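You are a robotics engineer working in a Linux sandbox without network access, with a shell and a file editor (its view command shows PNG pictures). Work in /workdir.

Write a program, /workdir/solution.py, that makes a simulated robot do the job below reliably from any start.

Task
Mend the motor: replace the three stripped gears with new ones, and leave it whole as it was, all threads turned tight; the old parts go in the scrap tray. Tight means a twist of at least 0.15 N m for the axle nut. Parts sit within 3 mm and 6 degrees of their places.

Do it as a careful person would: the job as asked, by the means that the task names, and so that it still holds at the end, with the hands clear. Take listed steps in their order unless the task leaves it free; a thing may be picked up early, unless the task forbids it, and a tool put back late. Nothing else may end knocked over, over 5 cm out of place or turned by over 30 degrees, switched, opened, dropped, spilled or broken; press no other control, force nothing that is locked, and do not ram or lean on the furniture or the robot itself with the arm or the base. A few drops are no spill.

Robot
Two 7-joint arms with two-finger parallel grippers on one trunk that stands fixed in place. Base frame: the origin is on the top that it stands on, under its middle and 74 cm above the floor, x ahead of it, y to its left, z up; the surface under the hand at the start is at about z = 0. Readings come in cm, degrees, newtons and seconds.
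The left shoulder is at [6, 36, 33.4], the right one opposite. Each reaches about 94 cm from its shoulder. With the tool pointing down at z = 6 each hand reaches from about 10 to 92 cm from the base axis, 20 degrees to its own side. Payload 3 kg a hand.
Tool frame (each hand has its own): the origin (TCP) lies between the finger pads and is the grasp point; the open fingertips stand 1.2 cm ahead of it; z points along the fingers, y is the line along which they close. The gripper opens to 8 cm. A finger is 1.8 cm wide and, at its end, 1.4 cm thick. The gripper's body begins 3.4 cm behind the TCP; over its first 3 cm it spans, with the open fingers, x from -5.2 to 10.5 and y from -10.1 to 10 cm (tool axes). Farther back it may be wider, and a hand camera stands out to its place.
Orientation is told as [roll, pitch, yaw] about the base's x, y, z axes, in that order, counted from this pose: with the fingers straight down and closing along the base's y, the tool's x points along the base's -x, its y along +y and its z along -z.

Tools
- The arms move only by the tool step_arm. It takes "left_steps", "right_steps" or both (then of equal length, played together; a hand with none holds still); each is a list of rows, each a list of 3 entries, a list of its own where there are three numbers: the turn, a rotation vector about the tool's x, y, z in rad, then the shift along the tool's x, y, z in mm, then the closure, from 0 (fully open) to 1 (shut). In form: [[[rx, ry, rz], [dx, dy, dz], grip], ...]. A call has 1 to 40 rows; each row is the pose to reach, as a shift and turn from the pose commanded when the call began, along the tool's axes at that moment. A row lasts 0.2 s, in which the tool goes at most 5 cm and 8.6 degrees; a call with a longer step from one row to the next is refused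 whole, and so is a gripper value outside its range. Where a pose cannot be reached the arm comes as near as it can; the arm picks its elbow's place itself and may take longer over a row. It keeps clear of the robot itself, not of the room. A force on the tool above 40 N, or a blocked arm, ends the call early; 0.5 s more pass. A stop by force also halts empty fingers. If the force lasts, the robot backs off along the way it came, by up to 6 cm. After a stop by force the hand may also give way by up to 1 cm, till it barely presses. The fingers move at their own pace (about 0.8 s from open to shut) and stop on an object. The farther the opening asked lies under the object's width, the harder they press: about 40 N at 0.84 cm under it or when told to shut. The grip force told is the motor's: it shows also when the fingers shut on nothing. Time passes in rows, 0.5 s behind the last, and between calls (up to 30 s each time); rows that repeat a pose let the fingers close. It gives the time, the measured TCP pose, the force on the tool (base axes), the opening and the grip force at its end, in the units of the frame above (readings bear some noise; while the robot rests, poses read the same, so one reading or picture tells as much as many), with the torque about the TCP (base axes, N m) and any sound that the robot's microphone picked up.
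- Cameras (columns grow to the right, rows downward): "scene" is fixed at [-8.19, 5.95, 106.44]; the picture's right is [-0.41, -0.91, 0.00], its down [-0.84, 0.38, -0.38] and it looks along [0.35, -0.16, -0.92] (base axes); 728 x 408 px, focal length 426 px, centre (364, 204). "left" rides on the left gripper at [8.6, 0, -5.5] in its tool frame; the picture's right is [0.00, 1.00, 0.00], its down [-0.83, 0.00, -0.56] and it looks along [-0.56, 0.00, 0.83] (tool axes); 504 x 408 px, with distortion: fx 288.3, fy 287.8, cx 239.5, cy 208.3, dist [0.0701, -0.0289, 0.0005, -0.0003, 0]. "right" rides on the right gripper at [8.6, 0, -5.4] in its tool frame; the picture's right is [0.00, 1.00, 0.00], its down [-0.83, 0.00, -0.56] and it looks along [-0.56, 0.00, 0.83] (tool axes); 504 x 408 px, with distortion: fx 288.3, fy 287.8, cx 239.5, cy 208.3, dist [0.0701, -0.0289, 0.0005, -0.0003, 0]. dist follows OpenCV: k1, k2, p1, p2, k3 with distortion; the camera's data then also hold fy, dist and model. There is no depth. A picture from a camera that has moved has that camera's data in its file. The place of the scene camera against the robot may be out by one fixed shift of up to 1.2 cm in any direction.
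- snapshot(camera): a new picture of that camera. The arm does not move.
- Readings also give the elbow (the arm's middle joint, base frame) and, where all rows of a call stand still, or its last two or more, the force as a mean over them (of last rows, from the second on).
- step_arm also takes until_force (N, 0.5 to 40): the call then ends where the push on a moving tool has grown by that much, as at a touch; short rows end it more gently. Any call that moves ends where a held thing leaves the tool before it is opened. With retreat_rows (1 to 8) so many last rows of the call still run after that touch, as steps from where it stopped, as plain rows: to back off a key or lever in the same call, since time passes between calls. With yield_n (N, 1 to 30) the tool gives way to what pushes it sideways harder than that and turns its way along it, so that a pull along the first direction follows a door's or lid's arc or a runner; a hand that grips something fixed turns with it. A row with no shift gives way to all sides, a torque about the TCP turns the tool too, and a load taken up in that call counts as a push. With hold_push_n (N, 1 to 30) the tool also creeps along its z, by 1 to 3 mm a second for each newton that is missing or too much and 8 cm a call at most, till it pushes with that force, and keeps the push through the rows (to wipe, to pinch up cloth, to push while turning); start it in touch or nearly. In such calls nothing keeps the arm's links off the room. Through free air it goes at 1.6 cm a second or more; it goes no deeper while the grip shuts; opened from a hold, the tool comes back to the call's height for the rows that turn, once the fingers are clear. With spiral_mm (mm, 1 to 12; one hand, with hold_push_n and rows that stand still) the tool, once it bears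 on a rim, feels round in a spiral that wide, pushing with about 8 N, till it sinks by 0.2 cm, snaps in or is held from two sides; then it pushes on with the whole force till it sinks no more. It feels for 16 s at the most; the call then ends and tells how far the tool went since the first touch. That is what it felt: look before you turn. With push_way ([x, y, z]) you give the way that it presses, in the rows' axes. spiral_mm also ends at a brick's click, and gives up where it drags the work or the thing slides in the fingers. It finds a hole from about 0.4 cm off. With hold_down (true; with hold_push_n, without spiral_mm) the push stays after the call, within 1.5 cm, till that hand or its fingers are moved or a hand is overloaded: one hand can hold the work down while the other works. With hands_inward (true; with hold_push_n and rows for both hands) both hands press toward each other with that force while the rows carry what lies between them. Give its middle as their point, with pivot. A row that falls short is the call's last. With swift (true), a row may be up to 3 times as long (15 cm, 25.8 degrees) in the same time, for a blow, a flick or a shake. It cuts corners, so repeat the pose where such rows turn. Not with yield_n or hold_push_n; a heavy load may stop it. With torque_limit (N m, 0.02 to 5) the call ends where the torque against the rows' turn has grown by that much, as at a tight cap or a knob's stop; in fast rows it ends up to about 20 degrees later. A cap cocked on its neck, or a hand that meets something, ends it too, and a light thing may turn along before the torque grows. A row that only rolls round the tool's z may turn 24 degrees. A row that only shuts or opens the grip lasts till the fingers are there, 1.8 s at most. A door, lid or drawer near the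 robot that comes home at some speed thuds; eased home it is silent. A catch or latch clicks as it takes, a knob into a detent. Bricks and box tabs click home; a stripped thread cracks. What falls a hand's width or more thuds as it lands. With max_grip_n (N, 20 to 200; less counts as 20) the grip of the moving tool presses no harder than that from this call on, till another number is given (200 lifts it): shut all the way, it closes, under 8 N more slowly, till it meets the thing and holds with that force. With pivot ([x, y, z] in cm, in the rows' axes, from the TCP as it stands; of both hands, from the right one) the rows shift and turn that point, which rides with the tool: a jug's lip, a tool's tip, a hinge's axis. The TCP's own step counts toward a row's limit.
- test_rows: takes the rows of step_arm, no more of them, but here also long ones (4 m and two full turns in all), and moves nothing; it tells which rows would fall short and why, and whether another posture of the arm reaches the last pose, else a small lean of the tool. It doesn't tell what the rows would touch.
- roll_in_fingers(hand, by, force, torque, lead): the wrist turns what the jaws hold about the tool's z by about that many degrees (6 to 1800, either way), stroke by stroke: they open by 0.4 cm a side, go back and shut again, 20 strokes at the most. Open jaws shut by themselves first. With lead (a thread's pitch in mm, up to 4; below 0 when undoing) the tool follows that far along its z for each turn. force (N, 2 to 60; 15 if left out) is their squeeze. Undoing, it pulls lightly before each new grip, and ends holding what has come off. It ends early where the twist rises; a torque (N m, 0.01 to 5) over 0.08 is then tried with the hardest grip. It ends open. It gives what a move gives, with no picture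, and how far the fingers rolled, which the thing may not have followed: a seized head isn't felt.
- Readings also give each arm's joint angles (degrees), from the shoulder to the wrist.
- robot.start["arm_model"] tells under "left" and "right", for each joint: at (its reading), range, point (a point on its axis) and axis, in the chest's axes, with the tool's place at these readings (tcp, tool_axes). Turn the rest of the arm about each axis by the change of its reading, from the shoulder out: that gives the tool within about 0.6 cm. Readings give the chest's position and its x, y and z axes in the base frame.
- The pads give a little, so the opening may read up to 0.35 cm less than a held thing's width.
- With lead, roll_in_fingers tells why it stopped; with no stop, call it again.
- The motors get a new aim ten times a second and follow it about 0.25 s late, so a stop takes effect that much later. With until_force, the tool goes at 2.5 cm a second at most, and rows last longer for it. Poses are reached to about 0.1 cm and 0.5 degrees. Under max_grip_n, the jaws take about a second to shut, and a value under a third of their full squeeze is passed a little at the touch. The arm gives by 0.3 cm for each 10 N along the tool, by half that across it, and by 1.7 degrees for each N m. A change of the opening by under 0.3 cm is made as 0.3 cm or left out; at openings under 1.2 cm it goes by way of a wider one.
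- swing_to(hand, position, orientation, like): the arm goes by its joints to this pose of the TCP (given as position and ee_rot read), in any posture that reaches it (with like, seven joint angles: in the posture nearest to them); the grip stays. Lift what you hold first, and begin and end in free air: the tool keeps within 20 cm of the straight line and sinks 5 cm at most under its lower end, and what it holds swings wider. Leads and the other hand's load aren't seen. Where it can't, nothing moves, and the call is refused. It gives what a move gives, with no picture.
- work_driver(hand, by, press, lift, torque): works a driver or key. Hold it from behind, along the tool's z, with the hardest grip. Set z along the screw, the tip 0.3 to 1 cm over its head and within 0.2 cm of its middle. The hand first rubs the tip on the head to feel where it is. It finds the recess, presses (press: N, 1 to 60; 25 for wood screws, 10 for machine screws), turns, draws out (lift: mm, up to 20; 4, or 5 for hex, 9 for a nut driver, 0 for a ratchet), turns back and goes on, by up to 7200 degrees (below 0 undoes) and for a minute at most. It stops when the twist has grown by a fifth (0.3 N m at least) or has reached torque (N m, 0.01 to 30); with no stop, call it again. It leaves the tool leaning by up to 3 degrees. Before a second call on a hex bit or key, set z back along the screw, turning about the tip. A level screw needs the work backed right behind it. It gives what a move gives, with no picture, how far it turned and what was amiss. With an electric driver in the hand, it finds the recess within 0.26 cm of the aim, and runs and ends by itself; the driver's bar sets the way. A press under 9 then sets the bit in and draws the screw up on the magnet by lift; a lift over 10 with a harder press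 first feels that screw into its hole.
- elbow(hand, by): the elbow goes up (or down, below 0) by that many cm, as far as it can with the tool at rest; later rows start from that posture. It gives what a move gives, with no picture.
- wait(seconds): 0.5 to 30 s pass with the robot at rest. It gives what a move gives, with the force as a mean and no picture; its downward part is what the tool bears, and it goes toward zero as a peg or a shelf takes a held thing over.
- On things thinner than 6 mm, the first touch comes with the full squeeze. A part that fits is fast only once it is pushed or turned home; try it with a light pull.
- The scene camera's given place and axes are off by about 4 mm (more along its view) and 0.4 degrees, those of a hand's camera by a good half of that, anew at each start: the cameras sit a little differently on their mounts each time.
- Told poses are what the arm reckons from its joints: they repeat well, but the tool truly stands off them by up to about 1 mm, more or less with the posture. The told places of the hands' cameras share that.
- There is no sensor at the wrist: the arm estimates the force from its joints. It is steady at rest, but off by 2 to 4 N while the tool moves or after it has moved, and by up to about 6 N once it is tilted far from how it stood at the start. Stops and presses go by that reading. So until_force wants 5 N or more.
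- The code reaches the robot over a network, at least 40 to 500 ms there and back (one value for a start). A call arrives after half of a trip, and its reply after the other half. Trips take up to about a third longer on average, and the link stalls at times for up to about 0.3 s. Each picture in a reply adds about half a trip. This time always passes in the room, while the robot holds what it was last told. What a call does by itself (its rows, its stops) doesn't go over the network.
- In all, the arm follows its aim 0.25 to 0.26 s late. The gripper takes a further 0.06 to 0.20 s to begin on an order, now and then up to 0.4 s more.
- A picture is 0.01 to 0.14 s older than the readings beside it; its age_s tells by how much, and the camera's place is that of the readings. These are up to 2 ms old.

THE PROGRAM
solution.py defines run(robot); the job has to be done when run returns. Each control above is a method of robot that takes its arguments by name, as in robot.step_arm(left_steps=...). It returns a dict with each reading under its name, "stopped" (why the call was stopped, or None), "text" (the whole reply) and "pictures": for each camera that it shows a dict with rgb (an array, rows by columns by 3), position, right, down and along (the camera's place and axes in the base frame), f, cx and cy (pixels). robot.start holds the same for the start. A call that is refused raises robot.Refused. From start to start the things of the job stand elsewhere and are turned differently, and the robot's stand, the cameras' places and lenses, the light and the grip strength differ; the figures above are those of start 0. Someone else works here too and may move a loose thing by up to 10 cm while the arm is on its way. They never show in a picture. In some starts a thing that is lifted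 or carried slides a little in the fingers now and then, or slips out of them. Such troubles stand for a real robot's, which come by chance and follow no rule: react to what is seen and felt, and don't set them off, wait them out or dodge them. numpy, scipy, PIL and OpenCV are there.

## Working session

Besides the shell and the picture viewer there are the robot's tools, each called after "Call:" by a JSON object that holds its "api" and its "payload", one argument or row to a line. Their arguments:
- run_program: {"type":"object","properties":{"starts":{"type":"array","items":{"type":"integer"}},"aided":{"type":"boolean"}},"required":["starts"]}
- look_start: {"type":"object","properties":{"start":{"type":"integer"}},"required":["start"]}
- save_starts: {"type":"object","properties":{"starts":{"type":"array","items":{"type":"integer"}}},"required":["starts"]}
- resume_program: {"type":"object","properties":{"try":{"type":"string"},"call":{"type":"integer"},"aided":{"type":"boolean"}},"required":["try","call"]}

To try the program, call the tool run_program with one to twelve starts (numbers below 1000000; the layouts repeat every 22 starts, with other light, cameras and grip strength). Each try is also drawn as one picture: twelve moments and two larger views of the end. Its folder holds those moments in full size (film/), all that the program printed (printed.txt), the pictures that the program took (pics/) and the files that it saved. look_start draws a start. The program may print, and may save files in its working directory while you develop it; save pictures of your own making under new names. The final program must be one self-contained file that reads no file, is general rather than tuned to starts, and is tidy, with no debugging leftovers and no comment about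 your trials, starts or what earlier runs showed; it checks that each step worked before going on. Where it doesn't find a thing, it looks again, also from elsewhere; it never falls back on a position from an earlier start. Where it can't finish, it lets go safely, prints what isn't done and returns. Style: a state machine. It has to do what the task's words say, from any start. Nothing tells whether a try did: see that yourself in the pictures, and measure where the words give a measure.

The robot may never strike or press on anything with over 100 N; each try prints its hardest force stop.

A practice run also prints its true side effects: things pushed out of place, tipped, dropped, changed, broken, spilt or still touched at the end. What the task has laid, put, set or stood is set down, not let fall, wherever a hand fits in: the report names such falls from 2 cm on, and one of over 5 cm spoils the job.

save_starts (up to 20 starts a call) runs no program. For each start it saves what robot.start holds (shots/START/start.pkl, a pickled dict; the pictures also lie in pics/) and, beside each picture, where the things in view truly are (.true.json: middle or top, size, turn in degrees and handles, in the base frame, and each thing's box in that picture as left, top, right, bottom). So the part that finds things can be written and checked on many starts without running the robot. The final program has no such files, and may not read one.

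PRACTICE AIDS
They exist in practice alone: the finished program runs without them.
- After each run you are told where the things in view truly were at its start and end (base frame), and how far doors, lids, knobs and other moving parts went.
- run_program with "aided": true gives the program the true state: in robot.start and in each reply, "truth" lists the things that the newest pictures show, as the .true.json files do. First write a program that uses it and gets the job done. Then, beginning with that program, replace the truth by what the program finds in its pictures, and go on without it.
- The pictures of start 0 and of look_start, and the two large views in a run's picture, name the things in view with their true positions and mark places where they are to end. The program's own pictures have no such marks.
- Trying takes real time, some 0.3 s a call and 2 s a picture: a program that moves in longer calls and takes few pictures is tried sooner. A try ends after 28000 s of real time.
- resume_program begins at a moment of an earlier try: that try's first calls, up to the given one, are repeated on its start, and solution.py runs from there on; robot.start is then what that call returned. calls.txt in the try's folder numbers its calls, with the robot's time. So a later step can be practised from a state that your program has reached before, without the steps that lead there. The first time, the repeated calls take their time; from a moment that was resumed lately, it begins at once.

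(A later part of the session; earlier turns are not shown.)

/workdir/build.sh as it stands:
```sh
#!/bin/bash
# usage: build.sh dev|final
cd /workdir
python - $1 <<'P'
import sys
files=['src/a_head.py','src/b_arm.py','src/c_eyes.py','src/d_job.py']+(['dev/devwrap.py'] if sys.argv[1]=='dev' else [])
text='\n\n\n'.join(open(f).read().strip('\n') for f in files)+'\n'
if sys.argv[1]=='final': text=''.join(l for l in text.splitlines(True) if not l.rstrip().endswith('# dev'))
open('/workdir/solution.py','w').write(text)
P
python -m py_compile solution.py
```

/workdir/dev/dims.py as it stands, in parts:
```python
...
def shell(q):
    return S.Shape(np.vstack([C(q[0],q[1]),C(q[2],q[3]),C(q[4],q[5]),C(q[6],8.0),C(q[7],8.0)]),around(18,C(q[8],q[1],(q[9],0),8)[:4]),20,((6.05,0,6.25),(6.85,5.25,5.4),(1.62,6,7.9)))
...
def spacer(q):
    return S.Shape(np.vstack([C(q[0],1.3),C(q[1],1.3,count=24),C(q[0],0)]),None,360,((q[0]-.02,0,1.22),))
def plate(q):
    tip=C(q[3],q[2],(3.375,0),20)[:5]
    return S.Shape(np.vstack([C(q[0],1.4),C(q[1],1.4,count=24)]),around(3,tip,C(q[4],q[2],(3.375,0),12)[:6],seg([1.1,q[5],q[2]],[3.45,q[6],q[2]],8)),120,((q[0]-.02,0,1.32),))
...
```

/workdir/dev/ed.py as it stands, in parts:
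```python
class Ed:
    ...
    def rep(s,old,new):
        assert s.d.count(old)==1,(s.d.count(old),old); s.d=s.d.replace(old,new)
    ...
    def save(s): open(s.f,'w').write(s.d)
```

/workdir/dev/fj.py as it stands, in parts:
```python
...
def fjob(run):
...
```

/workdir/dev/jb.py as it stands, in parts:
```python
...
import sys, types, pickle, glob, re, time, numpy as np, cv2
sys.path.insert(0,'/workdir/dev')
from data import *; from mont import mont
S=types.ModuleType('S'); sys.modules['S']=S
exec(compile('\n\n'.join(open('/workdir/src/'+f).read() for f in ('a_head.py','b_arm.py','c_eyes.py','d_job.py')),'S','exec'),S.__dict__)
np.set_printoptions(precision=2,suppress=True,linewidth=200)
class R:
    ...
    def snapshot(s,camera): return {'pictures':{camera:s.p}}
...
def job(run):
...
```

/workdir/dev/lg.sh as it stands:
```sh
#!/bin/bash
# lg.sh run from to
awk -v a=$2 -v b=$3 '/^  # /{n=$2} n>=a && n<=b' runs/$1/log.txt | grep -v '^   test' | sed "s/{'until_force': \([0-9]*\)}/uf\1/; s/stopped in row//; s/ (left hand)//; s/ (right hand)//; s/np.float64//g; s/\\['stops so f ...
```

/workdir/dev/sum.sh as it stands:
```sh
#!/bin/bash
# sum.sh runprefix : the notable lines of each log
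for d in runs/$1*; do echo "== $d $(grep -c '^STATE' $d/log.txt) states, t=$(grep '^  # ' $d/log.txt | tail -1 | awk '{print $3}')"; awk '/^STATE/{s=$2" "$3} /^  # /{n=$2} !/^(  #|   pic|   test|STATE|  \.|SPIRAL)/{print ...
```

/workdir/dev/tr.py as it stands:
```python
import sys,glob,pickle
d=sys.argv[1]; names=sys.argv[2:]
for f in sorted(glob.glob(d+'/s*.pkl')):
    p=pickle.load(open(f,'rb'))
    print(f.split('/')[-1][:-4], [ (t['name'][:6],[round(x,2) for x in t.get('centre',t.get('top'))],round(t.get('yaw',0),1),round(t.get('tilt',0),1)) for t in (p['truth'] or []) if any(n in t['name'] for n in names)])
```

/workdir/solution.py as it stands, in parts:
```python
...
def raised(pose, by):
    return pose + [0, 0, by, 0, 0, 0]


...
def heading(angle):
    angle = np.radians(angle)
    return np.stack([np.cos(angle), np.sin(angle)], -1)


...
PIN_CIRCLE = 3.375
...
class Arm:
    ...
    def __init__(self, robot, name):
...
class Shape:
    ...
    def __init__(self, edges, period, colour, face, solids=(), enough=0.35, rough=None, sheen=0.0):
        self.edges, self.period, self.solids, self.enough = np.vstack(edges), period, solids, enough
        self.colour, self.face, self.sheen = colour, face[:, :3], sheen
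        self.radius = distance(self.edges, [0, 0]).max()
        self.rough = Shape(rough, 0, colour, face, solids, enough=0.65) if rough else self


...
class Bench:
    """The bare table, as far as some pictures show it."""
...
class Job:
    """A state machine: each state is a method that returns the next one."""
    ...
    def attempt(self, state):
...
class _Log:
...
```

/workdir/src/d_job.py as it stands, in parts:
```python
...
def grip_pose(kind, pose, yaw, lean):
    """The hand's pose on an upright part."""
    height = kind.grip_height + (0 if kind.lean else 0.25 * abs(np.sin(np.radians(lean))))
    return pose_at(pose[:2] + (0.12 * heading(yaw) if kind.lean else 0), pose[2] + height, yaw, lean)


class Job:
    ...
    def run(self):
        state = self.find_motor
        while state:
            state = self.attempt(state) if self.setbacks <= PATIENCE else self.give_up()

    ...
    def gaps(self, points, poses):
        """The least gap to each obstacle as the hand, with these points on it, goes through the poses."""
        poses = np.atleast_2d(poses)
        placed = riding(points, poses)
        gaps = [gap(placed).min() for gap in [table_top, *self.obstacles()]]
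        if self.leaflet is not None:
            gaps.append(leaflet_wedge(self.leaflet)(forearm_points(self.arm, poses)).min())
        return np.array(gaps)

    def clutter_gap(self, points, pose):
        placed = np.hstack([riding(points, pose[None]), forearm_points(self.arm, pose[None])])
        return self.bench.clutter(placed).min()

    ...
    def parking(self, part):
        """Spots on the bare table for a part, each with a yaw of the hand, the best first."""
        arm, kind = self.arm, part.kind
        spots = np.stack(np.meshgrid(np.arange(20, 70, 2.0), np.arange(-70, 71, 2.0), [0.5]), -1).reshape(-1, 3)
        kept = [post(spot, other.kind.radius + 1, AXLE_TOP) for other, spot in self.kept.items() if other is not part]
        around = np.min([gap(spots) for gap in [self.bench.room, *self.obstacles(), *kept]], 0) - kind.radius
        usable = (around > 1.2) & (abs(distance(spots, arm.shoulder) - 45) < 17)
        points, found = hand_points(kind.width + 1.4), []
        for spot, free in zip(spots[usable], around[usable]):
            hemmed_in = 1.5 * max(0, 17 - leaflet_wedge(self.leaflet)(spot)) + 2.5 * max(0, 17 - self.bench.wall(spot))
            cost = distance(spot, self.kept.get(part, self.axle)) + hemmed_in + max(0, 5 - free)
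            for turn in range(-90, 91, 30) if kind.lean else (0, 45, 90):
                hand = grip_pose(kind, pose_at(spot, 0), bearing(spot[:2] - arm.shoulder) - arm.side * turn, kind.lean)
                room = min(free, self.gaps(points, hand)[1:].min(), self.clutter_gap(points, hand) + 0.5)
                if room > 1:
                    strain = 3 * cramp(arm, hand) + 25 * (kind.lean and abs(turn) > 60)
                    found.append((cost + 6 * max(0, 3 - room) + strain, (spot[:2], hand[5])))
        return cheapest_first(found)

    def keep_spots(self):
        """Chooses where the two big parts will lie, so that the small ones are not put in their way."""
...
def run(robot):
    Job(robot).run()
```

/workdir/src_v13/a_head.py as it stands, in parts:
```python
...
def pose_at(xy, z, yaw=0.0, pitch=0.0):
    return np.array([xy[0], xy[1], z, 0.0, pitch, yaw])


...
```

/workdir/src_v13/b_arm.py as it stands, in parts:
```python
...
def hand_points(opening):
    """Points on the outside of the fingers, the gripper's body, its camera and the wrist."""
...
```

Call:
{"api": "run_program", "payload": {
  "starts": [423,427,450,431],
  "aided": true
}}

```text
start 423: the program ran to its end; ended at 1091 s after 423 calls; force stops 0; side effects: none; picture: runs/051_start423/film.png
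truly, at the start (base frame, cm): planet gear middle [27.3, -24.5, 2.9], turned -103.0 degrees; planet gear middle [25.7, -31.8, 2.9], turned -72.0 degrees; planet gear middle [24.0, -39.1, 2.9], turned -41.0 degrees; hub shell middle [15.0, -8.0, 9.0], turned -90.0 degrees; axle spacer middle [15.0, -8.0, 13.6], turned -90.0 degrees; axle nut middle [15.0, -8.0, 14.9], turned -90.0 degrees; mot scrap top [23.1, 17.3, 0.4], turned -88.0 degrees; yellow lead middle [38.2, -57.6, 0.3]; green lead middle [30.3, -57.5, 0.3]; hub motor leaflet middle [45.1, -6.3, 13.3], turned -85.0 degrees; white lead middle [45.9, -56.0, 0.3]; blue lead middle [22.6, -57.6, 0.3]; yellow plug middle [36.1, -67.1, 0.6], turned 0.0 degrees; green plug middle [32.3, -67.1, 0.6], turned 0.0 degrees; yellow plug middle [40.1, -67.1, 0.6], turned 0.0 degrees; white plug middle [43.9, -65.6, 0.6], turned 0.0 degrees
truly, at the end (base frame, cm): hub shell middle [15.0, -8.0, 9.0], turned -90.0 degrees; stripped gear middle [23.3, 9.9, 1.0], turned -90.0 degrees; stripped gear middle [23.1, 14.5, 1.0], turned -90.0 degrees; stripped gear middle [23.0, 20.1, 1.0], turned -80.0 degrees; mot scrap top [23.1, 17.3, 0.4], turned -88.0 degrees; scrap tray middle [23.1, 17.3, 1.5], turned -88.0 degrees; hub motor core middle [15.0, -8.0, 8.0], turned -90.0 degrees; hub motor leaflet middle [45.1, -6.3, 13.3], turned -85.0 degrees
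FOUND [ 25.64 -27.79   1.77   0.     0.    10.22]
The motor is mended.

start 427: the program ran to its end; ended at 1037 s after 414 calls; force stops 0; side effects: none; picture: runs/051_start427/film.png
truly, at the start (base frame, cm): planet gear middle [22.9, -20.7, 2.9], turned -93.0 degrees; planet gear middle [22.5, -28.2, 2.9], turned -62.0 degrees; planet gear middle [22.1, -35.7, 2.9], turned -31.0 degrees; hub shell middle [15.0, -8.0, 9.0], turned -90.0 degrees; axle nut middle [15.0, -8.0, 14.9], turned -90.0 degrees; mot scrap top [22.4, 16.1, 0.4], turned -98.0 degrees; hub motor leaflet middle [43.0, -7.0, 13.3], turned -88.0 degrees
truly, at the end (base frame, cm): hub shell middle [15.0, -8.0, 9.0], turned -90.0 degrees; axle nut middle [15.0, -8.0, 14.9], turned -109.0 degrees; stripped gear middle [21.5, 9.2, 1.0], turned -104.0 degrees; stripped gear middle [24.2, 18.2, 1.0], turned -14.0 degrees; stripped gear middle [18.7, 16.7, 1.0], turned -5.0 degrees; mot scrap top [22.4, 16.1, 0.4], turned -98.0 degrees; scrap tray middle [22.4, 16.1, 1.5], turned -98.0 degrees; hub motor core middle [15.0, -8.0, 8.0], turned -90.0 degrees; hub motor leaflet middle [43.0, -7.0, 13.3], turned -88.0 degrees; gear board middle [22.5, -28.2, 1.5], turned -93.0 degrees; yellow t-shirt middle [33.1, 44.1, 3.5], its own corners (two of the hem, then the upper outer ends) [[27.1, 41.7, 0.1], [32.2, 46.4, 0.1], [43.9, 43.1, 0.1], [35.6, 40.2, 0.1]], the middle of its top edge [34.7, 41.9, 7.6], 17% lying open
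SPIRAL new gear [-0.03 -0.04 -0.   -0.26  0.26  0.04]
The motor is mended.

start 450: the program ran to its end; ended at 1007 s after 413 calls; force stops 0; side effects: none; picture: runs/051_start450/film.png
truly, at the start (base frame, cm): planet gear middle [20.5, -3.2, 2.9], turned -80.0 degrees; planet gear middle [21.8, -10.6, 2.9], turned -49.0 degrees; planet gear middle [23.2, -18.0, 2.9], turned -18.0 degrees; hub shell middle [15.0, 12.0, 9.0], turned -90.0 degrees; axle nut middle [15.0, 12.0, 14.9], turned -90.0 degrees; mot scrap top [25.0, 32.9, 0.4], turned -92.0 degrees; hub motor leaflet middle [43.3, 12.2, 13.3], turned -90.0 degrees; yellow t-shirt middle [33.1, 64.1, 3.5], its own corners (two of the hem, then the upper outer ends) [[27.1, 61.7, 0.1], [32.2, 66.4, 0.1], [43.9, 63.1, 0.1], [35.5, 60.3, 0.1]], the middle of its top edge [34.7, 61.9, 7.6], 17% lying open
truly, at the end (base frame, cm): planet gear middle [11.6, 12.0, 8.9], turned -7.0 degrees; planet gear middle [16.7, 9.1, 8.9], turned 154.0 degrees; planet gear middle [16.7, 14.9, 8.9], turned 7.0 degrees; hub shell middle [15.0, 12.0, 9.0], turned -90.0 degrees; axle spacer middle [15.0, 12.0, 13.6], turned -88.0 degrees; axle nut middle [15.0, 12.0, 14.9], turned 70.0 degrees; stripped gear middle [27.0, 35.2, 1.0], turned -165.0 degrees; stripped gear middle [23.4, 30.6, 1.0], turned -175.0 degrees; stripped gear middle [24.9, 25.9, 1.0], turned 90.0 degrees; mot scrap top [25.0, 32.9, 0.4], turned -92.0 degrees; scrap tray middle [25.0, 32.9, 1.5], turned -92.0 degrees; hub motor leaflet middle [43.3, 12.2, 13.3], turned -90.0 degrees; hub motor core middle [15.0, 12.0, 8.0], turned -90.0 degrees; yellow t-shirt middle [33.1, 64.1, 3.5], its own corners (two of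 the hem, then the upper outer ends) [[27.1, 61.7, 0.1], [32.2, 66.4, 0.1], [43.9, 63.1, 0.1], [35.5, 60.3, 0.1]], the middle of its top edge [34.7, 61.9, 7.6], 17% lying open
SPIRAL new gear [ 0.05 -0.05 -0.18 -0.21  0.09  0.25]
The motor is mended.

start 431: the program ran to its end; ended at 1066 s after 416 calls; force stops 0; side effects: none; picture: runs/051_start431/film.png
truly, at the start (base frame, cm): planet gear middle [27.0, -25.3, 2.9], turned -108.0 degrees; planet gear middle [24.7, -32.5, 2.9], turned -77.0 degrees; planet gear middle [22.3, -39.6, 2.9], turned -46.0 degrees; hub shell middle [15.0, -8.0, 9.0], turned -90.0 degrees; axle spacer middle [15.0, -8.0, 13.6], turned -90.0 degrees; axle nut middle [15.0, -8.0, 14.9], turned -90.0 degrees; hub motor leaflet middle [44.7, -7.0, 13.3], turned -86.0 degrees; yellow lead middle [38.2, -57.6, 0.3]; green lead middle [30.3, -57.5, 0.3]; white lead middle [45.9, -56.0, 0.3]; blue lead middle [22.6, -57.6, 0.3]; yellow plug middle [36.1, -67.1, 0.6], turned 0.0 degrees; green plug middle [32.3, -67.1, 0.6], turned 0.0 degrees; yellow plug middle [40.1, -67.1, 0.6], turned 0.0 degrees; green plug middle [28.3, -67.1, 0.6], turned 0.0 degrees; white plug middle [43.9, -65.6, 0.6], turned 0.0 degrees
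truly, at the end (base frame, cm): hub shell middle [15.0, -8.0, 9.0], turned -90.0 degrees; stripped gear middle [22.6, 10.9, 1.0], turned -15.0 degrees; stripped gear middle [18.4, 7.3, 1.0], turned -104.0 degrees; stripped gear middle [17.6, 12.3, 1.0], turned -35.0 degrees; mot scrap top [20.0, 13.9, 0.4], turned -104.0 degrees; hub motor core middle [15.0, -8.0, 8.0], turned -90.0 degrees; scrap tray middle [20.0, 13.9, 1.5], turned -104.0 degrees; hub motor leaflet middle [44.9, -8.0, 13.3], turned -87.0 degrees
FOUND [ 60.12  43.33   0.     0.     0.   -80.73]
The motor is mended.
```

```bash
cd /workdir && bash dev/sum.sh 051 130; python3 dev/tr.py runs/051_start431 leaflet | awk 'NF>2{k=$4" "$5; if(k!=p)print; p=k}' | cut -c1-120
```

```text
== runs/051_start423 129 states, t=1090.5
  [209 fit new] AGAIN new gear [ 0.05  0.   -0.01 -0.22  0.39 -0.07]
  [210 fit new] AGAIN new gear [-0.07 -0.04 -0.15  0.08 -0.01  0.43]
  [252 fit new] fit: the part has left the fingers
  [267 search new] FOUND [ 27.14 -24.95   2.71  26.94 -10.36   3.78]
  [280 set_aside new] set_aside: the part has left the fingers
  [294 search new] FOUND [ 25.64 -27.79   1.77   0.     0.    10.22]
  [423 finish ] The motor is mended.
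  [423 finish ] real seconds 1376
== runs/051_start427 127 states, t=1036.8
  [53 set_aside axle] set_aside: the part has left the fingers
  [66 search axle] FOUND [51.92 48.38  0.    0.    0.   89.76]
  [232 fit new] AGAIN new gear [-0.08 -0.03 -0.19 -0.12 -0.01 -0.12]
  [304 fit new] AGAIN new gear [ 0.01 -0.06  0.05 -0.06 -0.24  0.14]
  [305 fit new] AGAIN new gear [-0.03 -0.04 -0.   -0.26  0.26  0.04]
  [414 finish ] The motor is mended.
  [414 finish ] real seconds 1330
== runs/051_start431 124 states, t=1065.4
  [283 fit new] AGAIN new gear [ 0.03  0.02 -0.13  0.01 -0.31  0.25]
  [284 fit new] AGAIN new gear [ 0.05  0.04 -0.13  0.11  0.19  0.35]
  [368 grasp axle] grasp: the part has left the fingers
  [385 search axle] FOUND [ 60.12  43.33   0.     0.     0.   -80.73]
  [416 finish ] The motor is mended.
  [416 finish ] real seconds 1353
== runs/051_start450 113 states, t=1006.5
  [178 scrap stripped] ROLLED OVER [ -85.2  -33.2  156.5   91.2   14.4   58.9 -127.8]
  [252 fit new] AGAIN new gear [ 0.04 -0.03 -0.16 -0.21  0.09  0.25]
  [253 fit new] AGAIN new gear [ 0.05 -0.05 -0.18 -0.21  0.09  0.25]
  [413 finish ] The motor is mended.
  [413 finish ] real seconds 1300
s000_find_motor_axle [('hub mo', [44.7, -7.0, 13.3], -86.0, 0)]
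s055_carry_spacer [('hub mo', [44.9, -8.0, 13.3], -87.0, 0)]
```

```bash
cd /workdir && python3 dev/tr.py runs/051_start431 leaflet spacer nut | sed -n '45,62p' | cut -c1-190; n=$(grep -n "pic s052" runs/051_start431/log.txt | sed 's/.*call //;s/)//'); bash dev/lg.sh 051_start431 $((n-6)) $((n+50)) 150 | grep -v "^  \. "
```

```text
s044_fit_new [('axle s', [54.0, 28.0, 0.7], 21.0, 0), ('axle n', [51.8, 48.1, 0.6], 0.0, 0), ('hub mo', [44.7, -7.0, 13.3], -86.0, 0)]
s045_check_seat_new [('axle s', [54.0, 28.0, 0.7], 21.0, 0), ('axle n', [51.8, 48.1, 0.6], 0.0, 0), ('hub mo', [44.7, -7.0, 13.3], -86.0, 0)]
s046_reach_for_loose_part_retaining [('axle s', [54.0, 28.0, 0.7], 21.0, 0), ('axle n', [51.8, 48.1, 0.6], 0.0, 0), ('hub mo', [44.7, -7.0, 13.3], -86.0, 0)]
s047_carry_retaining [('axle s', [54.0, 28.0, 0.7], 21.0, 0), ('axle n', [51.8, 48.1, 0.6], 0.0, 0), ('hub mo', [44.7, -7.0, 13.3], -86.0, 0)]
s048_fit_retaining [('axle s', [54.0, 28.0, 0.7], 21.0, 0), ('axle n', [51.8, 48.1, 0.6], 0.0, 0), ('hub mo', [44.7, -7.0, 13.3], -86.0, 0)]
s049_check_seat_retaining [('axle s', [54.0, 28.0, 0.7], 21.0, 0), ('axle n', [51.8, 48.1, 0.6], 0.0, 0), ('hub mo', [44.7, -7.0, 13.3], -86.0, 0)]
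s050_reach_for_loose_part_hub [('axle s', [54.0, 28.0, 0.7], 21.0, 0), ('axle n', [51.8, 48.1, 0.6], 0.0, 0), ('hub mo', [44.7, -7.0, 13.3], -86.0, 0)]
s051_carry_hub [('axle s', [54.0, 28.0, 0.7], 21.0, 0), ('axle n', [51.8, 48.1, 0.6], 0.0, 0), ('hub mo', [44.7, -7.0, 13.3], -86.0, 0)]
s052_fit_hub [('axle s', [54.0, 28.0, 0.7], 21.0, 0), ('axle n', [51.8, 48.1, 0.6], 0.0, 0), ('hub mo', [44.7, -7.0, 13.3], -86.0, 0)]
s053_check_seat_hub [('axle s', [54.0, 28.0, 0.7], 21.0, 0), ('axle n', [51.8, 48.1, 0.6], 0.0, 0), ('hub mo', [44.7, -7.0, 13.3], -86.0, 0)]
s054_reach_for_loose_part_spacer [('axle s', [54.0, 28.0, 0.7], 21.0, 0), ('axle n', [51.8, 48.1, 0.6], 0.0, 0), ('hub mo', [44.7, -7.0, 13.3], -86.0, 0)]
s055_carry_spacer [('axle s', [54.0, 28.0, 5.7], 22.0, 0), ('axle n', [51.8, 48.1, 0.6], 0.0, 0), ('hub mo', [44.9, -8.0, 13.3], -87.0, 0)]
s056_fit_spacer [('axle s', [15.1, -8.0, 18.3], -53.0, 0), ('axle n', [51.8, 48.1, 0.6], 0.0, 0), ('hub mo', [44.9, -8.0, 13.3], -87.0, 0)]
s057_check_seat_spacer [('axle s', [15.0, -8.0, 13.7], -53.0, 0), ('axle n', [51.8, 48.1, 0.6], 0.0, 0), ('hub mo', [44.9, -8.0, 13.3], -87.0, 0)]
s058_reach_for_loose_part_axle [('axle s', [15.0, -8.0, 13.7], -53.0, 0), ('axle n', [51.8, 48.1, 0.6], 0.0, 0)]
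s059_recover_axle [('axle s', [15.0, -8.0, 13.7], -53.0, 0), ('axle n', [60.1, 43.4, 0.6], 10.0, 0)]
s060_search_axle [('axle s', [15.0, -8.0, 13.7], -53.0, 0), ('axle n', [60.1, 43.4, 0.6], 10.0, 0)]
s061_search_axle [('axle s', [15.0, -8.0, 13.7], -53.0, 0), ('axle n', [60.1, 43.4, 0.6], 10.0, 0)]
  # 324 750.0 r937   [42.07,25.98,12.96] [0.0,0.1,-61.0] [0.8,-0.1,-5.3] 3.36 [49.3,-5.4,-35.6,160.9,-8.0,23.8,-39.8]  
STATE carry hub shell
   pic s051_carry_hub (call 325)
STATE fit hub shell
  # 326 753.0 r943 elbow {'by': 15} [42.07,25.97,12.94] [0.0,0.1,-61.0] [0.9,0.0,-5.5] 3.36 [49.3,-5.4,-35.6,160.9,-8.0,23.7,-39.8]  
  # 328 758.5 r949   [18.73,2.84,28.53] [-0.1,0.3,-105.4] [1.4,1.2,-4.2] 3.36 [76.9,-31.4,-7.9,156.3,-5.1,55.2,-32.3]  
  # 329 760.6 r951   [15.05,-8.0,25.63] [0.3,-0.1,-120.6] [0.3,0.8,-2.9] 3.36 [83.0,-11.1,-4.6,143.3,-1.4,47.6,-41.2]  
   pic s052_fit_hub (call 330)
  # 331 764.3 r956   [14.99,-7.99,19.04] [-0.1,0.1,-120.6] [1.0,1.0,-4.2] 3.36 [82.4,-3.3,-4.0,146.2,-0.4,37.3,-41.9]  
  # 332 765.6 r957   [14.99,-7.97,18.25] [-0.1,0.2,-120.6] [1.3,-0.2,-3.8] 3.36 [82.3,-2.2,-3.9,146.4,-0.3,36.0,-42.0]  
  # 333 768.6 r960  uf7 [15.0,-7.96,17.26] [0.0,-0.2,-120.6] [1.2,0.6,-2.7] 3.36 [82.2,-1.0,-3.8,147.0,0.2,33.9,-42.4]  
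  # 334 773.9 r965  uf10 [15.02,-8.0,12.92] [0.0,-0.2,-120.6] [1.0,0.4,1.4] 3.36 [81.6,5.5,-3.1,147.4,0.9,26.9,-42.9]  
  # 335 775.1 r966   [15.02,-8.01,12.81] [0.0,-0.2,-120.6] [1.3,0.5,2.2] 4.56 [81.6,5.7,-3.1,147.4,0.9,26.7,-43.0]  
  # 336 776.8 r967   [15.06,-8.02,19.11] [0.0,-0.2,-120.6] [1.4,0.6,1.8] 4.56 [80.8,-3.5,-2.4,146.3,-0.1,36.9,-42.3]  
STATE check_seat hub shell
   pic s053_check_seat_hub (call 337)
STATE move_done hub shell
STATE next_move spacer
STATE reach_for_loose_part spacer
  # 339 786.1 r977   [53.89,27.92,7.35] [-0.1,0.1,-44.8] [0.7,0.1,1.4] 3.56 [40.0,21.6,-27.1,138.6,24.3,24.1,-52.6]  
   pic s054_reach_for_loose_part_spacer (call 340)
STATE grasp spacer
  # 341 788.3 r980   [54.12,27.93,3.61] [-0.1,0.1,-44.8] [1.3,-0.4,2.5] 3.56 [35.5,27.5,-21.5,136.5,29.4,20.2,-56.5]  
  # 342 790.6 r981  uf7 [54.04,27.94,1.33] [0.4,-0.1,-45.3] [0.7,1.1,1.8] 3.56 [32.9,30.8,-18.2,135.6,31.7,17.1,-58.7]  
  # 344 792.2 r982   [54.03,27.94,1.34] [0.4,-0.1,-45.3] [0.8,1.1,1.8] 2.12 [32.9,30.8,-18.2,135.6,31.7,17.0,-58.7]  
STATE lift spacer
  # 345 794.0 r984   [54.0,28.0,3.9] [0.5,-0.1,-45.3] [2.1,0.0,1.1] 2.12 [35.5,26.8,-21.5,137.3,28.5,19.5,-56.2]  
  # 346 795.1 r985   [53.97,27.91,6.39] [0.4,-0.1,-45.3] [0.9,0.1,0.1] 2.12 [38.1,22.8,-24.9,138.5,24.6,22.2,-53.3]  
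STATE carry spacer
   pic s055_carry_spacer (call 347)
STATE fit spacer
  # 348 797.1 r988 elbow {'by': 15} [54.0,27.97,6.32] [0.4,-0.1,-45.3] [2.1,1.3,0.8] 2.12 [21.8,20.8,-10.7,139.2,10.1,20.2,-42.9]  
  # 350 802.7 r995   [24.33,7.9,19.13] [0.2,-0.3,-95.2] [2.0,1.7,1.2] 2.12 [51.7,-23.4,6.0,166.7,4.0,36.3,-41.2]  
  # 351 805.3 r997   [15.04,-7.97,19.01] [0.5,-0.2,-120.0] [1.9,0.6,0.7] 2.12 [61.4,-3.7,17.2,146.7,1.5,36.3,-42.6]  
   pic s056_fit_spacer (call 352)
  # 353 806.9 r1000   [15.06,-7.98,18.41] [0.5,-0.2,-120.0] [0.6,1.2,2.5] 2.12 [61.2,-2.8,17.3,146.8,1.0,35.3,-42.3]  
  # 354 808.1 r1001   [15.01,-8.04,17.64] [0.3,0.5,-120.0] [1.4,0.1,2.2] 2.12 [61.2,-1.4,17.5,146.5,-0.2,35.0,-41.2]  
  # 355 811.0 r1003  uf7 [14.99,-8.07,16.7] [0.5,-0.2,-120.0] [0.3,0.4,2.6] 2.12 [61.0,-0.2,17.5,147.2,-0.3,32.5,-41.2]  
  # 356 814.4 r1007  uf10 [15.01,-8.03,14.37] [0.5,-0.3,-120.0] [0.2,0.9,5.5] 2.12 [60.8,3.4,17.4,147.6,-2.5,28.7,-39.7]  
  # 357 816.0 r1009   [15.02,-8.02,14.36] [0.5,-0.2,-120.0] [0.7,0.1,1.7] 3.32 [60.8,3.4,17.4,147.6,-2.6,28.7,-39.6]  
  # 358 817.5 r1010   [15.02,-8.03,19.01] [0.5,-0.2,-120.0] [0.9,0.6,0.0] 3.32 [60.7,-3.6,18.0,146.6,1.5,36.3,-42.6]  
STATE check_seat spacer
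   pic s057_check_seat_spacer (call 359)
STATE move_done spacer
STATE next_move axle nut
STATE reach_for_loose_part axle nut
  # 360 819.3 r1012 elbow {'by': 15} [15.03,-8.02,18.99] [0.5,-0.2,-120.0] [0.9,0.6,0.0] 3.32 [60.6,-3.6,18.0,146.7,1.5,36.3,-42.6]  
  # 362 824.8 r1015   [51.85,48.19,16.15] [-0.1,0.0,-30.5] [1.3,-0.5,1.2] 3.32 [7.4,4.6,-22.0,142.2,3.2,33.7,-47.7]  
  # 363 826.1 r1016   [51.79,48.02,7.44] [-0.1,0.1,-30.6] [0.8,0.7,2.1] 3.32 [4.1,18.2,-16.6,141.7,14.0,21.6,-55.4]  
   pic s058_reach_for_loose_part_axle (call 364)
STATE grasp axle nut
  # 365 829.4 r1020   [51.88,48.01,3.78] [0.1,0.0,-29.8] [0.8,0.7,1.8] 3.32 [1.3,24.3,-12.9,140.1,18.0,16.9,-57.6]  
  # 366 831.8 r1022  uf7 [51.9,48.08,1.61] [0.1,0.0,-29.8] [0.6,0.7,2.0] 3.32 [0.9,28.0,-11.8,138.8,21.9,14.7,-60.5]  
  # 368 833.4 r1023   [51.9,48.07,1.61] [0.1,0.0,-29.8] [0.7,0.7,2.0] 0.0 [0.9,28.0,-11.8,138.8,21.9,14.7,-60.6]  
grasp: the part has left the fingers
STATE recover axle nut
   pic s059_recover_axle (call 369)
  # 370 835.1 r1024   [51.9,48.07,1.61] [0.1,0.0,-29.8] [0.7,0.7,1.9] 3.2 [0.9,28.0,-11.8,138.8,21.9,14.7,-60.6]  
  # 372 837.9 r1026   [51.84,48.08,9.49] [0.1,0.0,-29.8] [0.2,0.1,-0.8] 3.2 [7.1,15.1,-20.0,142.1,12.3,24.1,-53.3]  
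STATE resume axle nut
STATE search axle nut
  # 373 839.6 r1028 elbow {'by': 15} [51.86,48.1,9.48] [0.1,0.0,-29.8] [0.3,0.0,-0.6] 3.2 [7.0,15.1,-20.0,142.1,12.3,24.1,-53.4]  
  # 375 842.1 r1030   [51.55,48.25,21.99] [0.0,0.0,-29.8] [1.1,0.4,0.3] 8.0 [8.9,-3.7,-24.0,140.9,-2.3,42.6,-43.2]  
   pic s060_search_axle (call 376)
  # 377 849.9 r1043 elbow {'by': 15} [51.55,48.24,21.99] [0.0,0.0,-29.8] [1.0,0.5,0.2] 8.0 [8.9,-3.7,-24.0,140.9,-2.3,42.6,-43.2]  
  # 379 852.2 r1044   [59.58,43.62,21.95] [-0.1,0.1,-30.3] [1.2,1.4,0.9] 8.0 [11.8,7.7,-20.1,127.2,3.7,45.7,-41.0]  
  # 380 853.9 r1046   [59.74,43.67,7.24] [0.2,0.0,-29.9] [1.3,0.0,1.6] 8.0 [9.6,26.2,-16.4,127.9,15.4,27.5,-48.7]  
   pic s061_search_axle (call 381)
```

```bash
cd /workdir && cat > dev/t67.py <<'EOF'
import sys,os; sys.path.insert(0,'/workdir/dev')
from jb import *
from multiprocessing import Pool
def f(run):
    j=job(run); out=[]; m=np.array([0,round(j.axle[1])]); j.keep_spots()
    for part in (j.nut,j.spacer,j.shell,j.plate):
        j.moves=[(part,j.set_aside)]; part.in_motor=False; part.pose=None
        sp=j.parking(part); spot,yaw=sp[0]; k=part.kind
        g=j.gaps(S.hand_points(k.width+1.4),S.grip_pose(k,S.pose_at(spot,0),yaw,k.lean))
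        part.pose=S.pose_at(spot,0); j.kept.pop(part,None)
        out.append(f"({spot[0]:.0f},{spot[1]-m[1]:.0f}) n{len(sp)} f{g[-1]:.1f}")
    return f"L{int(run.split('start')[1])%22} "+' | '.join(out)
if __name__=='__main__':
    with Pool(2) as p:
        for l in p.imap(f,sys.argv[1:]): print(l)
EOF
OMP_NUM_THREADS=1 python3 dev/t67.py $(cat /tmp/runs.txt) 051_start431 051_start427 051_start450 > /tmp/before.txt
cat > /tmp/e.py <<'EOF'
import sys; sys.path.insert(0,'/workdir/dev')
from ed import Ed
e=Ed('d_job.py')
e.rep('''                room = min(free, self.gaps(points, hand)[1:].min(), self.clutter_gap(points, hand) + 0.5)
                if room > 1:''','''                _, *hand_gaps, forearm_gap = self.gaps(points, hand)
                room = min(free, *hand_gaps, forearm_gap - 3, self.clutter_gap(points, hand) + 0.5)
                if room > 1:''')
e.rep('''        """The least gap to each obstacle as the hand, with these points on it, goes through the poses."""''',
'''        """The least gap to the table and to each obstacle as the hand, with these points on it, goes through the poses,
        and last the forearm's gap to the leaflet."""''')
e.save()
EOF
python3 /tmp/e.py; OMP_NUM_THREADS=1 python3 dev/t67.py $(cat /tmp/runs.txt) 051_start431 051_start427 051_start450 > /tmp/after.txt; diff /tmp/before.txt /tmp/after.txt | grep '^[<>]' | sort -k2,2 -s; echo; cat /tmp/after.txt | grep -o 'f[0-9.]*' | sort -t f -k2 -n | head -5 | tr '\n' ' '
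```

```text
< L0 (38,32) n98 f10.4 | (44,28) n90 f5.2 | (50,38) n99 f4.7 | (54,54) n78 f28.3
> L0 (38,30) n76 f10.6 | (58,40) n73 f6.4 | (46,38) n32 f6.6 | (56,52) n85 f26.5
< L1 (56,50) n144 f14.5 | (52,56) n103 f19.0 | (40,32) n34 f11.3 | (54,38) n61 f13.5
> L1 (56,50) n138 f14.5 | (52,56) n97 f19.0 | (40,32) n34 f11.3 | (54,38) n61 f13.5
< L10 (50,-32) n133 f8.8 | (48,-38) n106 f14.2 | (38,-32) n47 f12.4 | (58,-38) n86 f4.0
< L10 (52,-30) n119 f6.4 | (58,-50) n98 f24.1 | (40,-32) n30 f10.6 | (54,-40) n23 f24.4
> L10 (50,-34) n144 f10.6 | (54,-30) n117 f6.8 | (38,-32) n28 f12.4 | (56,-44) n73 f28.6
> L10 (52,-30) n114 f6.4 | (58,-50) n93 f24.1 | (40,-32) n28 f10.6 | (54,-40) n20 f24.4
< L11 (58,44) n79 f7.5 | (60,38) n53 f2.9 | (48,38) n68 f3.7 | (54,54) n60 f24.7
> L11 (54,56) n91 f17.2 | (50,50) n60 f12.3 | (44,34) n27 f6.5 | (56,44) n42 f17.8
< L12 (40,30) n73 f9.6 | (58,44) n64 f7.2 | (48,38) n39 f4.1 | (56,54) n70 f27.8
> L12 (52,60) n73 f20.3 | (58,58) n58 f19.2 | (46,36) n41 f6.3 | (56,48) n25 f22.1
< L13 (52,56) n114 f17.3 | (58,54) n96 f15.7 | (42,34) n23 f8.2 | (54,44) n41 f16.9
< L13 (52,56) n126 f18.2 | (54,36) n105 f1.8 | (42,34) n46 f8.6 | (54,44) n67 f17.8
> L13 (52,56) n102 f17.3 | (58,54) n84 f15.7 | (42,34) n23 f8.2 | (54,44) n41 f16.9
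> L13 (52,56) n105 f18.2 | (58,54) n84 f16.6 | (42,34) n29 f8.6 | (54,44) n45 f17.8
< L14 (60,42) n62 f4.7 | (52,60) n32 f18.8 | (48,38) n50 f4.1 | (56,50) n36 f21.2
> L14 (52,56) n78 f15.6 | (48,46) n55 f8.2 | (44,36) n25 f7.0 | (56,44) n39 f15.7
< L15 (56,52) n112 f12.2 | (50,48) n73 f9.0 | (42,34) n22 f6.8 | (56,42) n42 f14.4
> L15 (56,52) n110 f12.2 | (50,48) n71 f9.0 | (42,34) n20 f6.8 | (56,42) n40 f14.4
< L16 (52,56) n125 f18.4 | (54,36) n101 f2.0 | (42,34) n54 f9.3 | (54,44) n67 f18.0
> L16 (52,56) n104 f18.4 | (58,54) n80 f16.8 | (42,34) n42 f9.3 | (54,44) n43 f18.0
< L17 (26,8) n121 f15.0 | (52,56) n117 f17.5 | (42,34) n46 f9.8 | (54,44) n82 f17.3
> L17 (26,8) n106 f15.0 | (52,56) n102 f17.5 | (42,34) n46 f9.8 | (54,44) n76 f17.3
< L18 (40,30) n95 f7.7 | (60,42) n88 f5.8 | (48,38) n29 f3.7 | (56,52) n86 f24.2
> L18 (48,44) n130 f8.1 | (54,54) n117 f15.6 | (42,34) n30 f8.5 | (56,42) n59 f15.0
< L19 (26,8) n98 f16.6 | (38,32) n92 f13.8 | (48,38) n114 f8.2 | (54,54) n83 f27.4
> L19 (26,8) n92 f16.6 | (38,32) n86 f13.8 | (48,38) n79 f8.2 | (54,54) n83 f27.4
< L2 (36,32) n96 f13.9 | (40,30) n81 f10.3 | (48,38) n99 f6.4 | (54,54) n83 f27.3
> L2 (36,32) n87 f13.9 | (40,30) n72 f10.3 | (48,38) n54 f6.4 | (54,54) n83 f27.3
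< L20 (56,52) n115 f11.9 | (50,48) n72 f8.2 | (42,34) n33 f7.2 | (56,42) n46 f14.3
> L20 (56,52) n114 f11.9 | (50,48) n71 f8.2 | (42,34) n32 f7.2 | (56,42) n44 f14.3
< L21 (40,32) n55 f8.8 | (60,42) n53 f5.0 | (48,40) n28 f4.5 | (56,54) n71 f25.1
> L21 (56,42) n73 f5.0 | (62,44) n53 f6.8 | (46,38) n37 f6.8 | (54,52) n71 f23.2
< L3 (30,-20) n236 f13.5 | (50,42) n221 f4.6 | (38,32) n170 f6.4 | (28,-8) n152 f13.5
> L3 (30,-20) n180 f13.5 | (50,44) n165 f6.3 | (38,32) n135 f6.4 | (28,-8) n130 f13.5
< L4 (40,30) n71 f7.7 | (58,44) n64 f7.3 | (48,38) n34 f3.4 | (56,54) n74 f27.5
> L4 (52,58) n81 f18.7 | (58,56) n60 f17.3 | (44,36) n30 f6.2 | (56,44) n26 f18.0
< L5 (52,56) n110 f16.8 | (58,54) n86 f15.1 | (42,34) n18 f8.4 | (54,44) n44 f16.2
> L5 (52,56) n101 f16.8 | (58,54) n77 f15.1 | (42,34) n18 f8.4 | (54,44) n44 f16.2
< L6 (24,10) n142 f16.0 | (54,54) n133 f18.2 | (42,32) n42 f9.9 | (54,42) n76 f18.0
> L6 (24,10) n122 f16.0 | (54,54) n113 f18.2 | (42,32) n42 f9.9 | (54,42) n71 f18.0
< L7 (36,30) n69 f12.2 | (38,34) n60 f10.6 | (48,40) n84 f4.8 | (56,54) n71 f26.4
> L7 (36,30) n71 f12.2 | (58,42) n66 f6.3 | (46,38) n39 f7.1 | (56,52) n77 f24.6
< L8 (58,44) n67 f4.5 | (60,40) n41 f1.4 | (48,38) n43 f3.4 | (54,54) n61 f22.5
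> L8 (52,58) n76 f15.8 | (58,56) n56 f14.5 | (44,36) n20 f7.3 | (56,44) n27 f15.3
< L9 (48,44) n141 f9.3 | (54,54) n132 f16.7 | (42,34) n39 f8.1 | (56,42) n74 f16.3
< L9 (52,56) n126 f17.7 | (54,36) n106 f1.4 | (42,34) n35 f7.5 | (54,44) n67 f17.5
> L9 (48,44) n133 f9.3 | (54,54) n124 f16.7 | (42,34) n39 f8.1 | (56,42) n64 f16.3
> L9 (52,56) n104 f17.7 | (58,54) n84 f16.2 | (42,34) n22 f7.5 | (54,44) n45 f17.5

f5.0 f6.2 f6.3 f6.3 f6.3 
```

```bash
cd /workdir/dev && cat > mk423.py <<'EOF'
from fj import *
import base64,zlib,subprocess
j,v,ns=fjob('049_start423')
d=dict(axle=j.axle,mount=j.arm.mount,leaflet=j.leaflet,tray=j.tray,pegs=j.pegs,map=j.bench.map.astype('f2'),edge=j.bench.far_edge,home=j.shell.home)
blob=base64.b64encode(zlib.compress(pickle.dumps(d))).decode()
subprocess.run(['/workdir/build.sh','dev'])
open('/workdir/solution.py','a').write('''
import base64, zlib
def _run(robot):
    d=_pk.loads(zlib.decompress(base64.b64decode("%s")))
    a=robot._r.snapshot(camera='left'); b=robot._r.snapshot(camera='right'); st=dict(robot.start); st['pictures']={**a['pictures'],**b['pictures']}; robot.start=st
    j=Job(robot); j.axle,j.arm.mount,j.leaflet,j.tray,j.pegs=d['axle'],d['mount'],d['leaflet'],d['tray'],d['pegs']
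    j.bench=Bench.__new__(Bench); j.bench.map=d['map'].astype(float); j.bench.far_edge=d['edge']; j.surveyed=True
    for p in (j.nut,j.spacer,j.shell,j.plate): p.in_motor=False
    j.shell.pose=pose_at([39.9,26],0); j.plate.home=pose_at(j.axle,9.6,180); j.shell.home=j.nut.home=j.spacer.home=d['home']
    for k in range(3):
        out=180+120*k; j.old[k].pose=j.old[k].home=j.new[k].home=pose_at(j.axle+PIN_CIRCLE*heading(out),8.3,out)
    g=j.old[0]; g.in_motor=False; g.fallen=True; g.pose=raised(g.home,2); j.moves=[(g,j.scrap)]; j.unchecked=[]
    state=j.search
    while state: state=j.attempt(state) if j.setbacks<=7 else None
_Log.__init__.__defaults__=None
_init=_Log.__init__
def _i(self,robot):
    class F: start={'pictures':{'scene':{'rgb':np.zeros(3)}}}; Refused=robot.Refused
    _init(self,F); self._r=robot; self.start=robot.start; self.last=dict(robot.start)
_Log.__init__=_i
''' % blob)
EOF
python3 mk423.py; tail -c 300 ../solution.py
```

```text
tempt(state) if j.setbacks<=7 else None
_Log.__init__.__defaults__=None
_init=_Log.__init__
def _i(self,robot):
    class F: start={'pictures':{'scene':{'rgb':np.zeros(3)}}}; Refused=robot.Refused
    _init(self,F); self._r=robot; self.start=robot.start; self.last=dict(robot.start)
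_Log.__init__=_i
```

Call:
{"api": "resume_program", "payload": {
  "try": "049_start423",
  "call": 159,
  "aided": true
}}

```text
start 423: the program ran to its end; ended at 1300 s after 474 calls; force stops 0; side effects: club tee was pushed out of place; picture: runs/052_start423/film.png
truly, at the start (base frame, cm): planet gear middle [27.3, -24.5, 2.9], turned -103.0 degrees; planet gear middle [25.7, -31.8, 2.9], turned -72.0 degrees; planet gear middle [24.0, -39.1, 2.9], turned -41.0 degrees; hub shell middle [15.0, -8.0, 9.0], turned -90.0 degrees; axle spacer middle [15.0, -8.0, 13.6], turned -90.0 degrees; axle nut middle [15.0, -8.0, 14.9], turned -90.0 degrees; mot scrap top [23.1, 17.3, 0.4], turned -88.0 degrees; yellow lead middle [38.2, -57.6, 0.3]; green lead middle [30.3, -57.5, 0.3]; hub motor leaflet middle [45.1, -6.3, 13.3], turned -85.0 degrees; white lead middle [45.9, -56.0, 0.3]; blue lead middle [22.6, -57.6, 0.3]; yellow plug middle [36.1, -67.1, 0.6], turned 0.0 degrees; green plug middle [32.3, -67.1, 0.6], turned 0.0 degrees; yellow plug middle [40.1, -67.1, 0.6], turned 0.0 degrees; white plug middle [43.9, -65.6, 0.6], turned 0.0 degrees
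truly, at the end (base frame, cm): planet gear middle [27.3, -24.5, 2.9], turned -103.0 degrees; planet gear middle [25.7, -31.8, 2.9], turned -72.0 degrees; planet gear middle [24.0, -39.1, 2.9], turned -41.0 degrees; retaining plate middle [53.5, 31.2, 0.7], turned -29.0 degrees; hub shell middle [39.9, 26.0, 4.0], turned -31.0 degrees; axle spacer middle [55.8, 41.9, 0.7], turned -8.0 degrees; axle nut middle [53.9, 46.0, 0.6], turned -3.0 degrees; stripped gear middle [11.7, -7.0, 10.4], turned 171.0 degrees; stripped gear middle [16.7, -10.9, 8.9], turned -60.0 degrees; stripped gear middle [16.7, -5.1, 8.9], turned 60.0 degrees; yellow t-shirt middle [31.2, 39.0, 2.8], its own corners (two of the hem, then the upper outer ends) [[25.3, 38.7, 0.1], [30.0, 44.1, 0.2], [43.5, 42.7, 0.2], [34.3, 38.8, 0.1]], the middle of its top edge [32.9, 33.2, 3.1], 20% lying open
ROLLED OVER [163.5 -62.4 -91.4  90.7 -62.4  88.5 -16.6]
search: stripped gear not found
```

```bash
cd /workdir && bash dev/sum.sh 052 130; bash dev/lg.sh 052_start423 0 62 150 | grep -v elbow | head -70; python3 dev/tr.py runs/052_start423 shirt | awk 'NF>2{k=$4" "$5" "$6; if(k!=p)print; p=k}' | cut -c1-120 | head
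```

```text
== runs/052_start423 7 states, t=1299.5
  [23 search stripped] FOUND [  11.88   -7.67    9.92   35.2   -19.24 -117.5 ]
  [31 grasp stripped] grasp: the fingers did not close on the part
  [44 check_motor stripped] MOTOR MOVED [-0.3   0.03 -0.    0.01  0.   -2.83]
  [267 search stripped] ROLLED OVER [-87.  -51.7  88.9 128.9  57.8  67.9  90.5]
  [342 search stripped] ROLLED OVER [-58.5 -51.4 111.4  95.   50.5  70.4  71.2]
  [404 search stripped] ROLLED OVER [163.5 -62.4 -91.4  90.7 -62.4  88.5 -16.6]
  [471 search stripped] search: stripped gear not found
  [471 search stripped] real seconds 909
STATE search stripped gear
  # 3 470.6 r3   [15.13,-7.97,21.2] [0.4,-0.1,-119.9] [-0.1,0.4,-0.2] 8.0 [64.0,-6.4,14.5,145.7,2.2,40.1,-43.2]  
   pic s000_search_stripped (call 4)
  # 7 476.6 r8   [15.2,-7.91,21.17] [-0.1,-0.1,149.4] [0.5,-0.2,1.1] 8.0 [68.1,-6.2,10.2,145.5,1.7,40.8,-133.6]  
   pic s001_search_stripped (call 8)
  # 10 482.4 r12   [15.18,-7.92,21.3] [0.0,-0.2,-64.4] [-0.6,0.8,-0.6] 8.0 [56.7,-6.8,21.7,145.6,3.8,40.6,11.0]  
  # 11 484.4 r13   [15.2,-7.92,21.14] [0.0,0.2,-29.9] [0.6,-1.1,1.8] 8.0 [54.0,-6.6,24.4,145.5,4.5,40.7,45.0]  
   pic s002_search_stripped (call 12)
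  # 15 488.9 r16   [11.29,-7.98,21.96] [-0.1,0.0,0.1] [0.0,-0.8,-0.3] 8.0 [60.1,-8.7,23.3,146.2,5.1,41.8,79.5]  
   pic s003_search_stripped (call 16)
  # 19 493.6 r21   [11.26,-7.95,16.1] [0.0,0.0,0.0] [-1.5,-0.8,-0.3] 8.0 [58.8,-0.2,24.3,148.2,0.1,32.0,83.1]  
   pic s004_search_stripped (call 20)
  # 23 498.6 r24   [11.55,-7.49,19.07] [-0.2,-0.1,-60.0] [-0.8,-0.9,-2.1] 8.0 [59.8,-5.5,23.2,148.3,3.9,36.6,19.8]  
   pic s005_search_stripped (call 24)
  . EXAMINE [11.79 -7.93  9.5 ] 0.3604347212290142 [  11.88   -7.67    9.92   35.2   -19.24 -117.5 ]
FOUND [  11.88   -7.67    9.92   35.2   -19.24 -117.5 ]
STATE reach_for_loose_part stripped gear
  # 27 510.1 r34   [11.65,-7.33,16.51] [-0.1,-0.1,170.7] [-0.9,0.6,0.6] 6.0 [60.7,-1.7,22.1,149.1,1.2,32.6,-107.6]  
STATE grasp stripped gear
  # 28 511.4 r35   [11.61,-7.37,12.83] [-0.1,0.0,170.8] [-1.0,1.0,1.5] 6.0 [60.3,4.6,21.7,149.4,-3.8,26.5,-103.8]  
  # 29 513.7 r37  uf7 [11.67,-7.4,10.59] [-0.1,0.0,170.8] [3.2,-1.1,-1.1] 6.0 [60.6,8.6,20.6,149.2,-7.7,23.1,-101.1]  
  # 31 519.7 r49   [11.66,-7.4,10.6] [-0.1,0.0,170.7] [3.0,-1.6,-1.1] 1.94 [60.6,8.6,20.6,149.2,-7.7,23.1,-101.2]  
grasp: the fingers did not close on the part
STATE recover stripped gear
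   pic s006_recover_stripped (call 32)
  # 33 521.5 r52   [11.67,-7.39,10.59] [-0.1,0.0,170.7] [3.2,-0.8,-1.1] 5.45 [60.6,8.6,20.6,149.2,-7.7,23.1,-101.2]  
  # 35 524.5 r54   [11.67,-7.39,19.23] [-0.1,0.0,170.7] [0.1,0.3,-1.6] 5.45 [59.8,-5.8,23.1,148.3,3.8,37.2,-109.5]  
STATE check_motor stripped gear
  # 38 531.1 r57   [14.79,-7.85,22.7] [0.2,-0.1,-49.7] [1.0,1.3,0.1] 5.45 [47.6,-9.5,31.5,145.1,6.9,43.2,23.9]  
  # 39 532.6 r58   [15.15,-7.92,22.74] [-0.3,-0.1,-29.9] [0.8,1.0,-2.3] 5.45 [45.3,-9.6,33.2,144.9,7.8,43.1,42.5]  
   pic s007_check_motor_stripped (call 40)
  # 43 539.6 r63   [15.1,-7.94,22.69] [0.0,-0.1,-175.4] [0.8,0.2,2.4] 5.45 [57.2,-8.4,21.2,144.8,4.6,43.2,-100.5]  
  # 44 541.6 r64   [15.16,-7.89,22.75] [0.0,-0.1,150.0] [0.2,-0.6,0.8] 5.45 [59.8,-8.4,18.6,144.8,3.9,43.3,-134.7]  
   pic s008_check_motor_stripped (call 45)
  . CORE [array([-0.34,  0.25, -0.  ,  0.02, -0.  , -3.56]), array([-0.27, -0.18, -0.  ,  0.01,  0.01, -2.09])]
MOTOR MOVED [-0.3   0.03 -0.    0.01  0.   -2.83]
STATE resume stripped gear
STATE search stripped gear
  # 48 550.2 r72   [14.87,-7.88,21.17] [-0.1,0.0,-119.9] [0.8,0.5,-0.4] 8.0 [51.7,-7.0,27.1,145.7,5.0,40.7,-45.1]  
   pic s009_search_stripped (call 49)
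  # 52 556.2 r76   [14.91,-7.95,21.13] [-0.1,0.0,150.0] [-0.6,-0.3,-0.5] 8.0 [57.4,-6.5,21.4,145.5,3.5,40.6,-134.0]  
   pic s010_search_stripped (call 53)
  # 56 563.1 r81   [14.88,-7.89,21.23] [0.0,-0.1,-64.5] [-0.7,0.5,-0.3] 8.0 [46.1,-7.5,32.8,145.7,6.3,40.6,9.5]  
  # 57 565.1 r82   [14.84,-7.9,21.19] [0.1,-0.2,-30.2] [0.5,0.9,0.1] 8.0 [47.5,-7.3,31.5,145.7,5.6,40.6,44.3]  
   pic s011_search_stripped (call 58)
  # 61 569.5 r85   [11.65,-7.19,22.01] [0.1,0.2,-60.0] [-1.2,0.7,-1.0] 8.0 [51.7,-10.6,31.3,147.3,8.2,42.4,16.5]  
   pic s012_search_stripped (call 62)
s046_search_stripped [('yellow', [33.1, 44.1, 3.5], 0, 0)]
s054_search_stripped [('yellow', [33.1, 44.2, 3.5], 0, 0)]
s055_search_stripped [('yellow', [33.0, 43.8, 3.3], 0, 0)]
s056_search_stripped [('yellow', [31.1, 39.0, 3.0], 0, 0)]
s057_search_stripped [('yellow', [31.1, 39.1, 2.9], 0, 0)]
s093_search_stripped [('yellow', [31.2, 38.9, 2.8], 0, 0)]
s094_search_stripped [('yellow', [31.2, 39.0, 2.8], 0, 0)]
```

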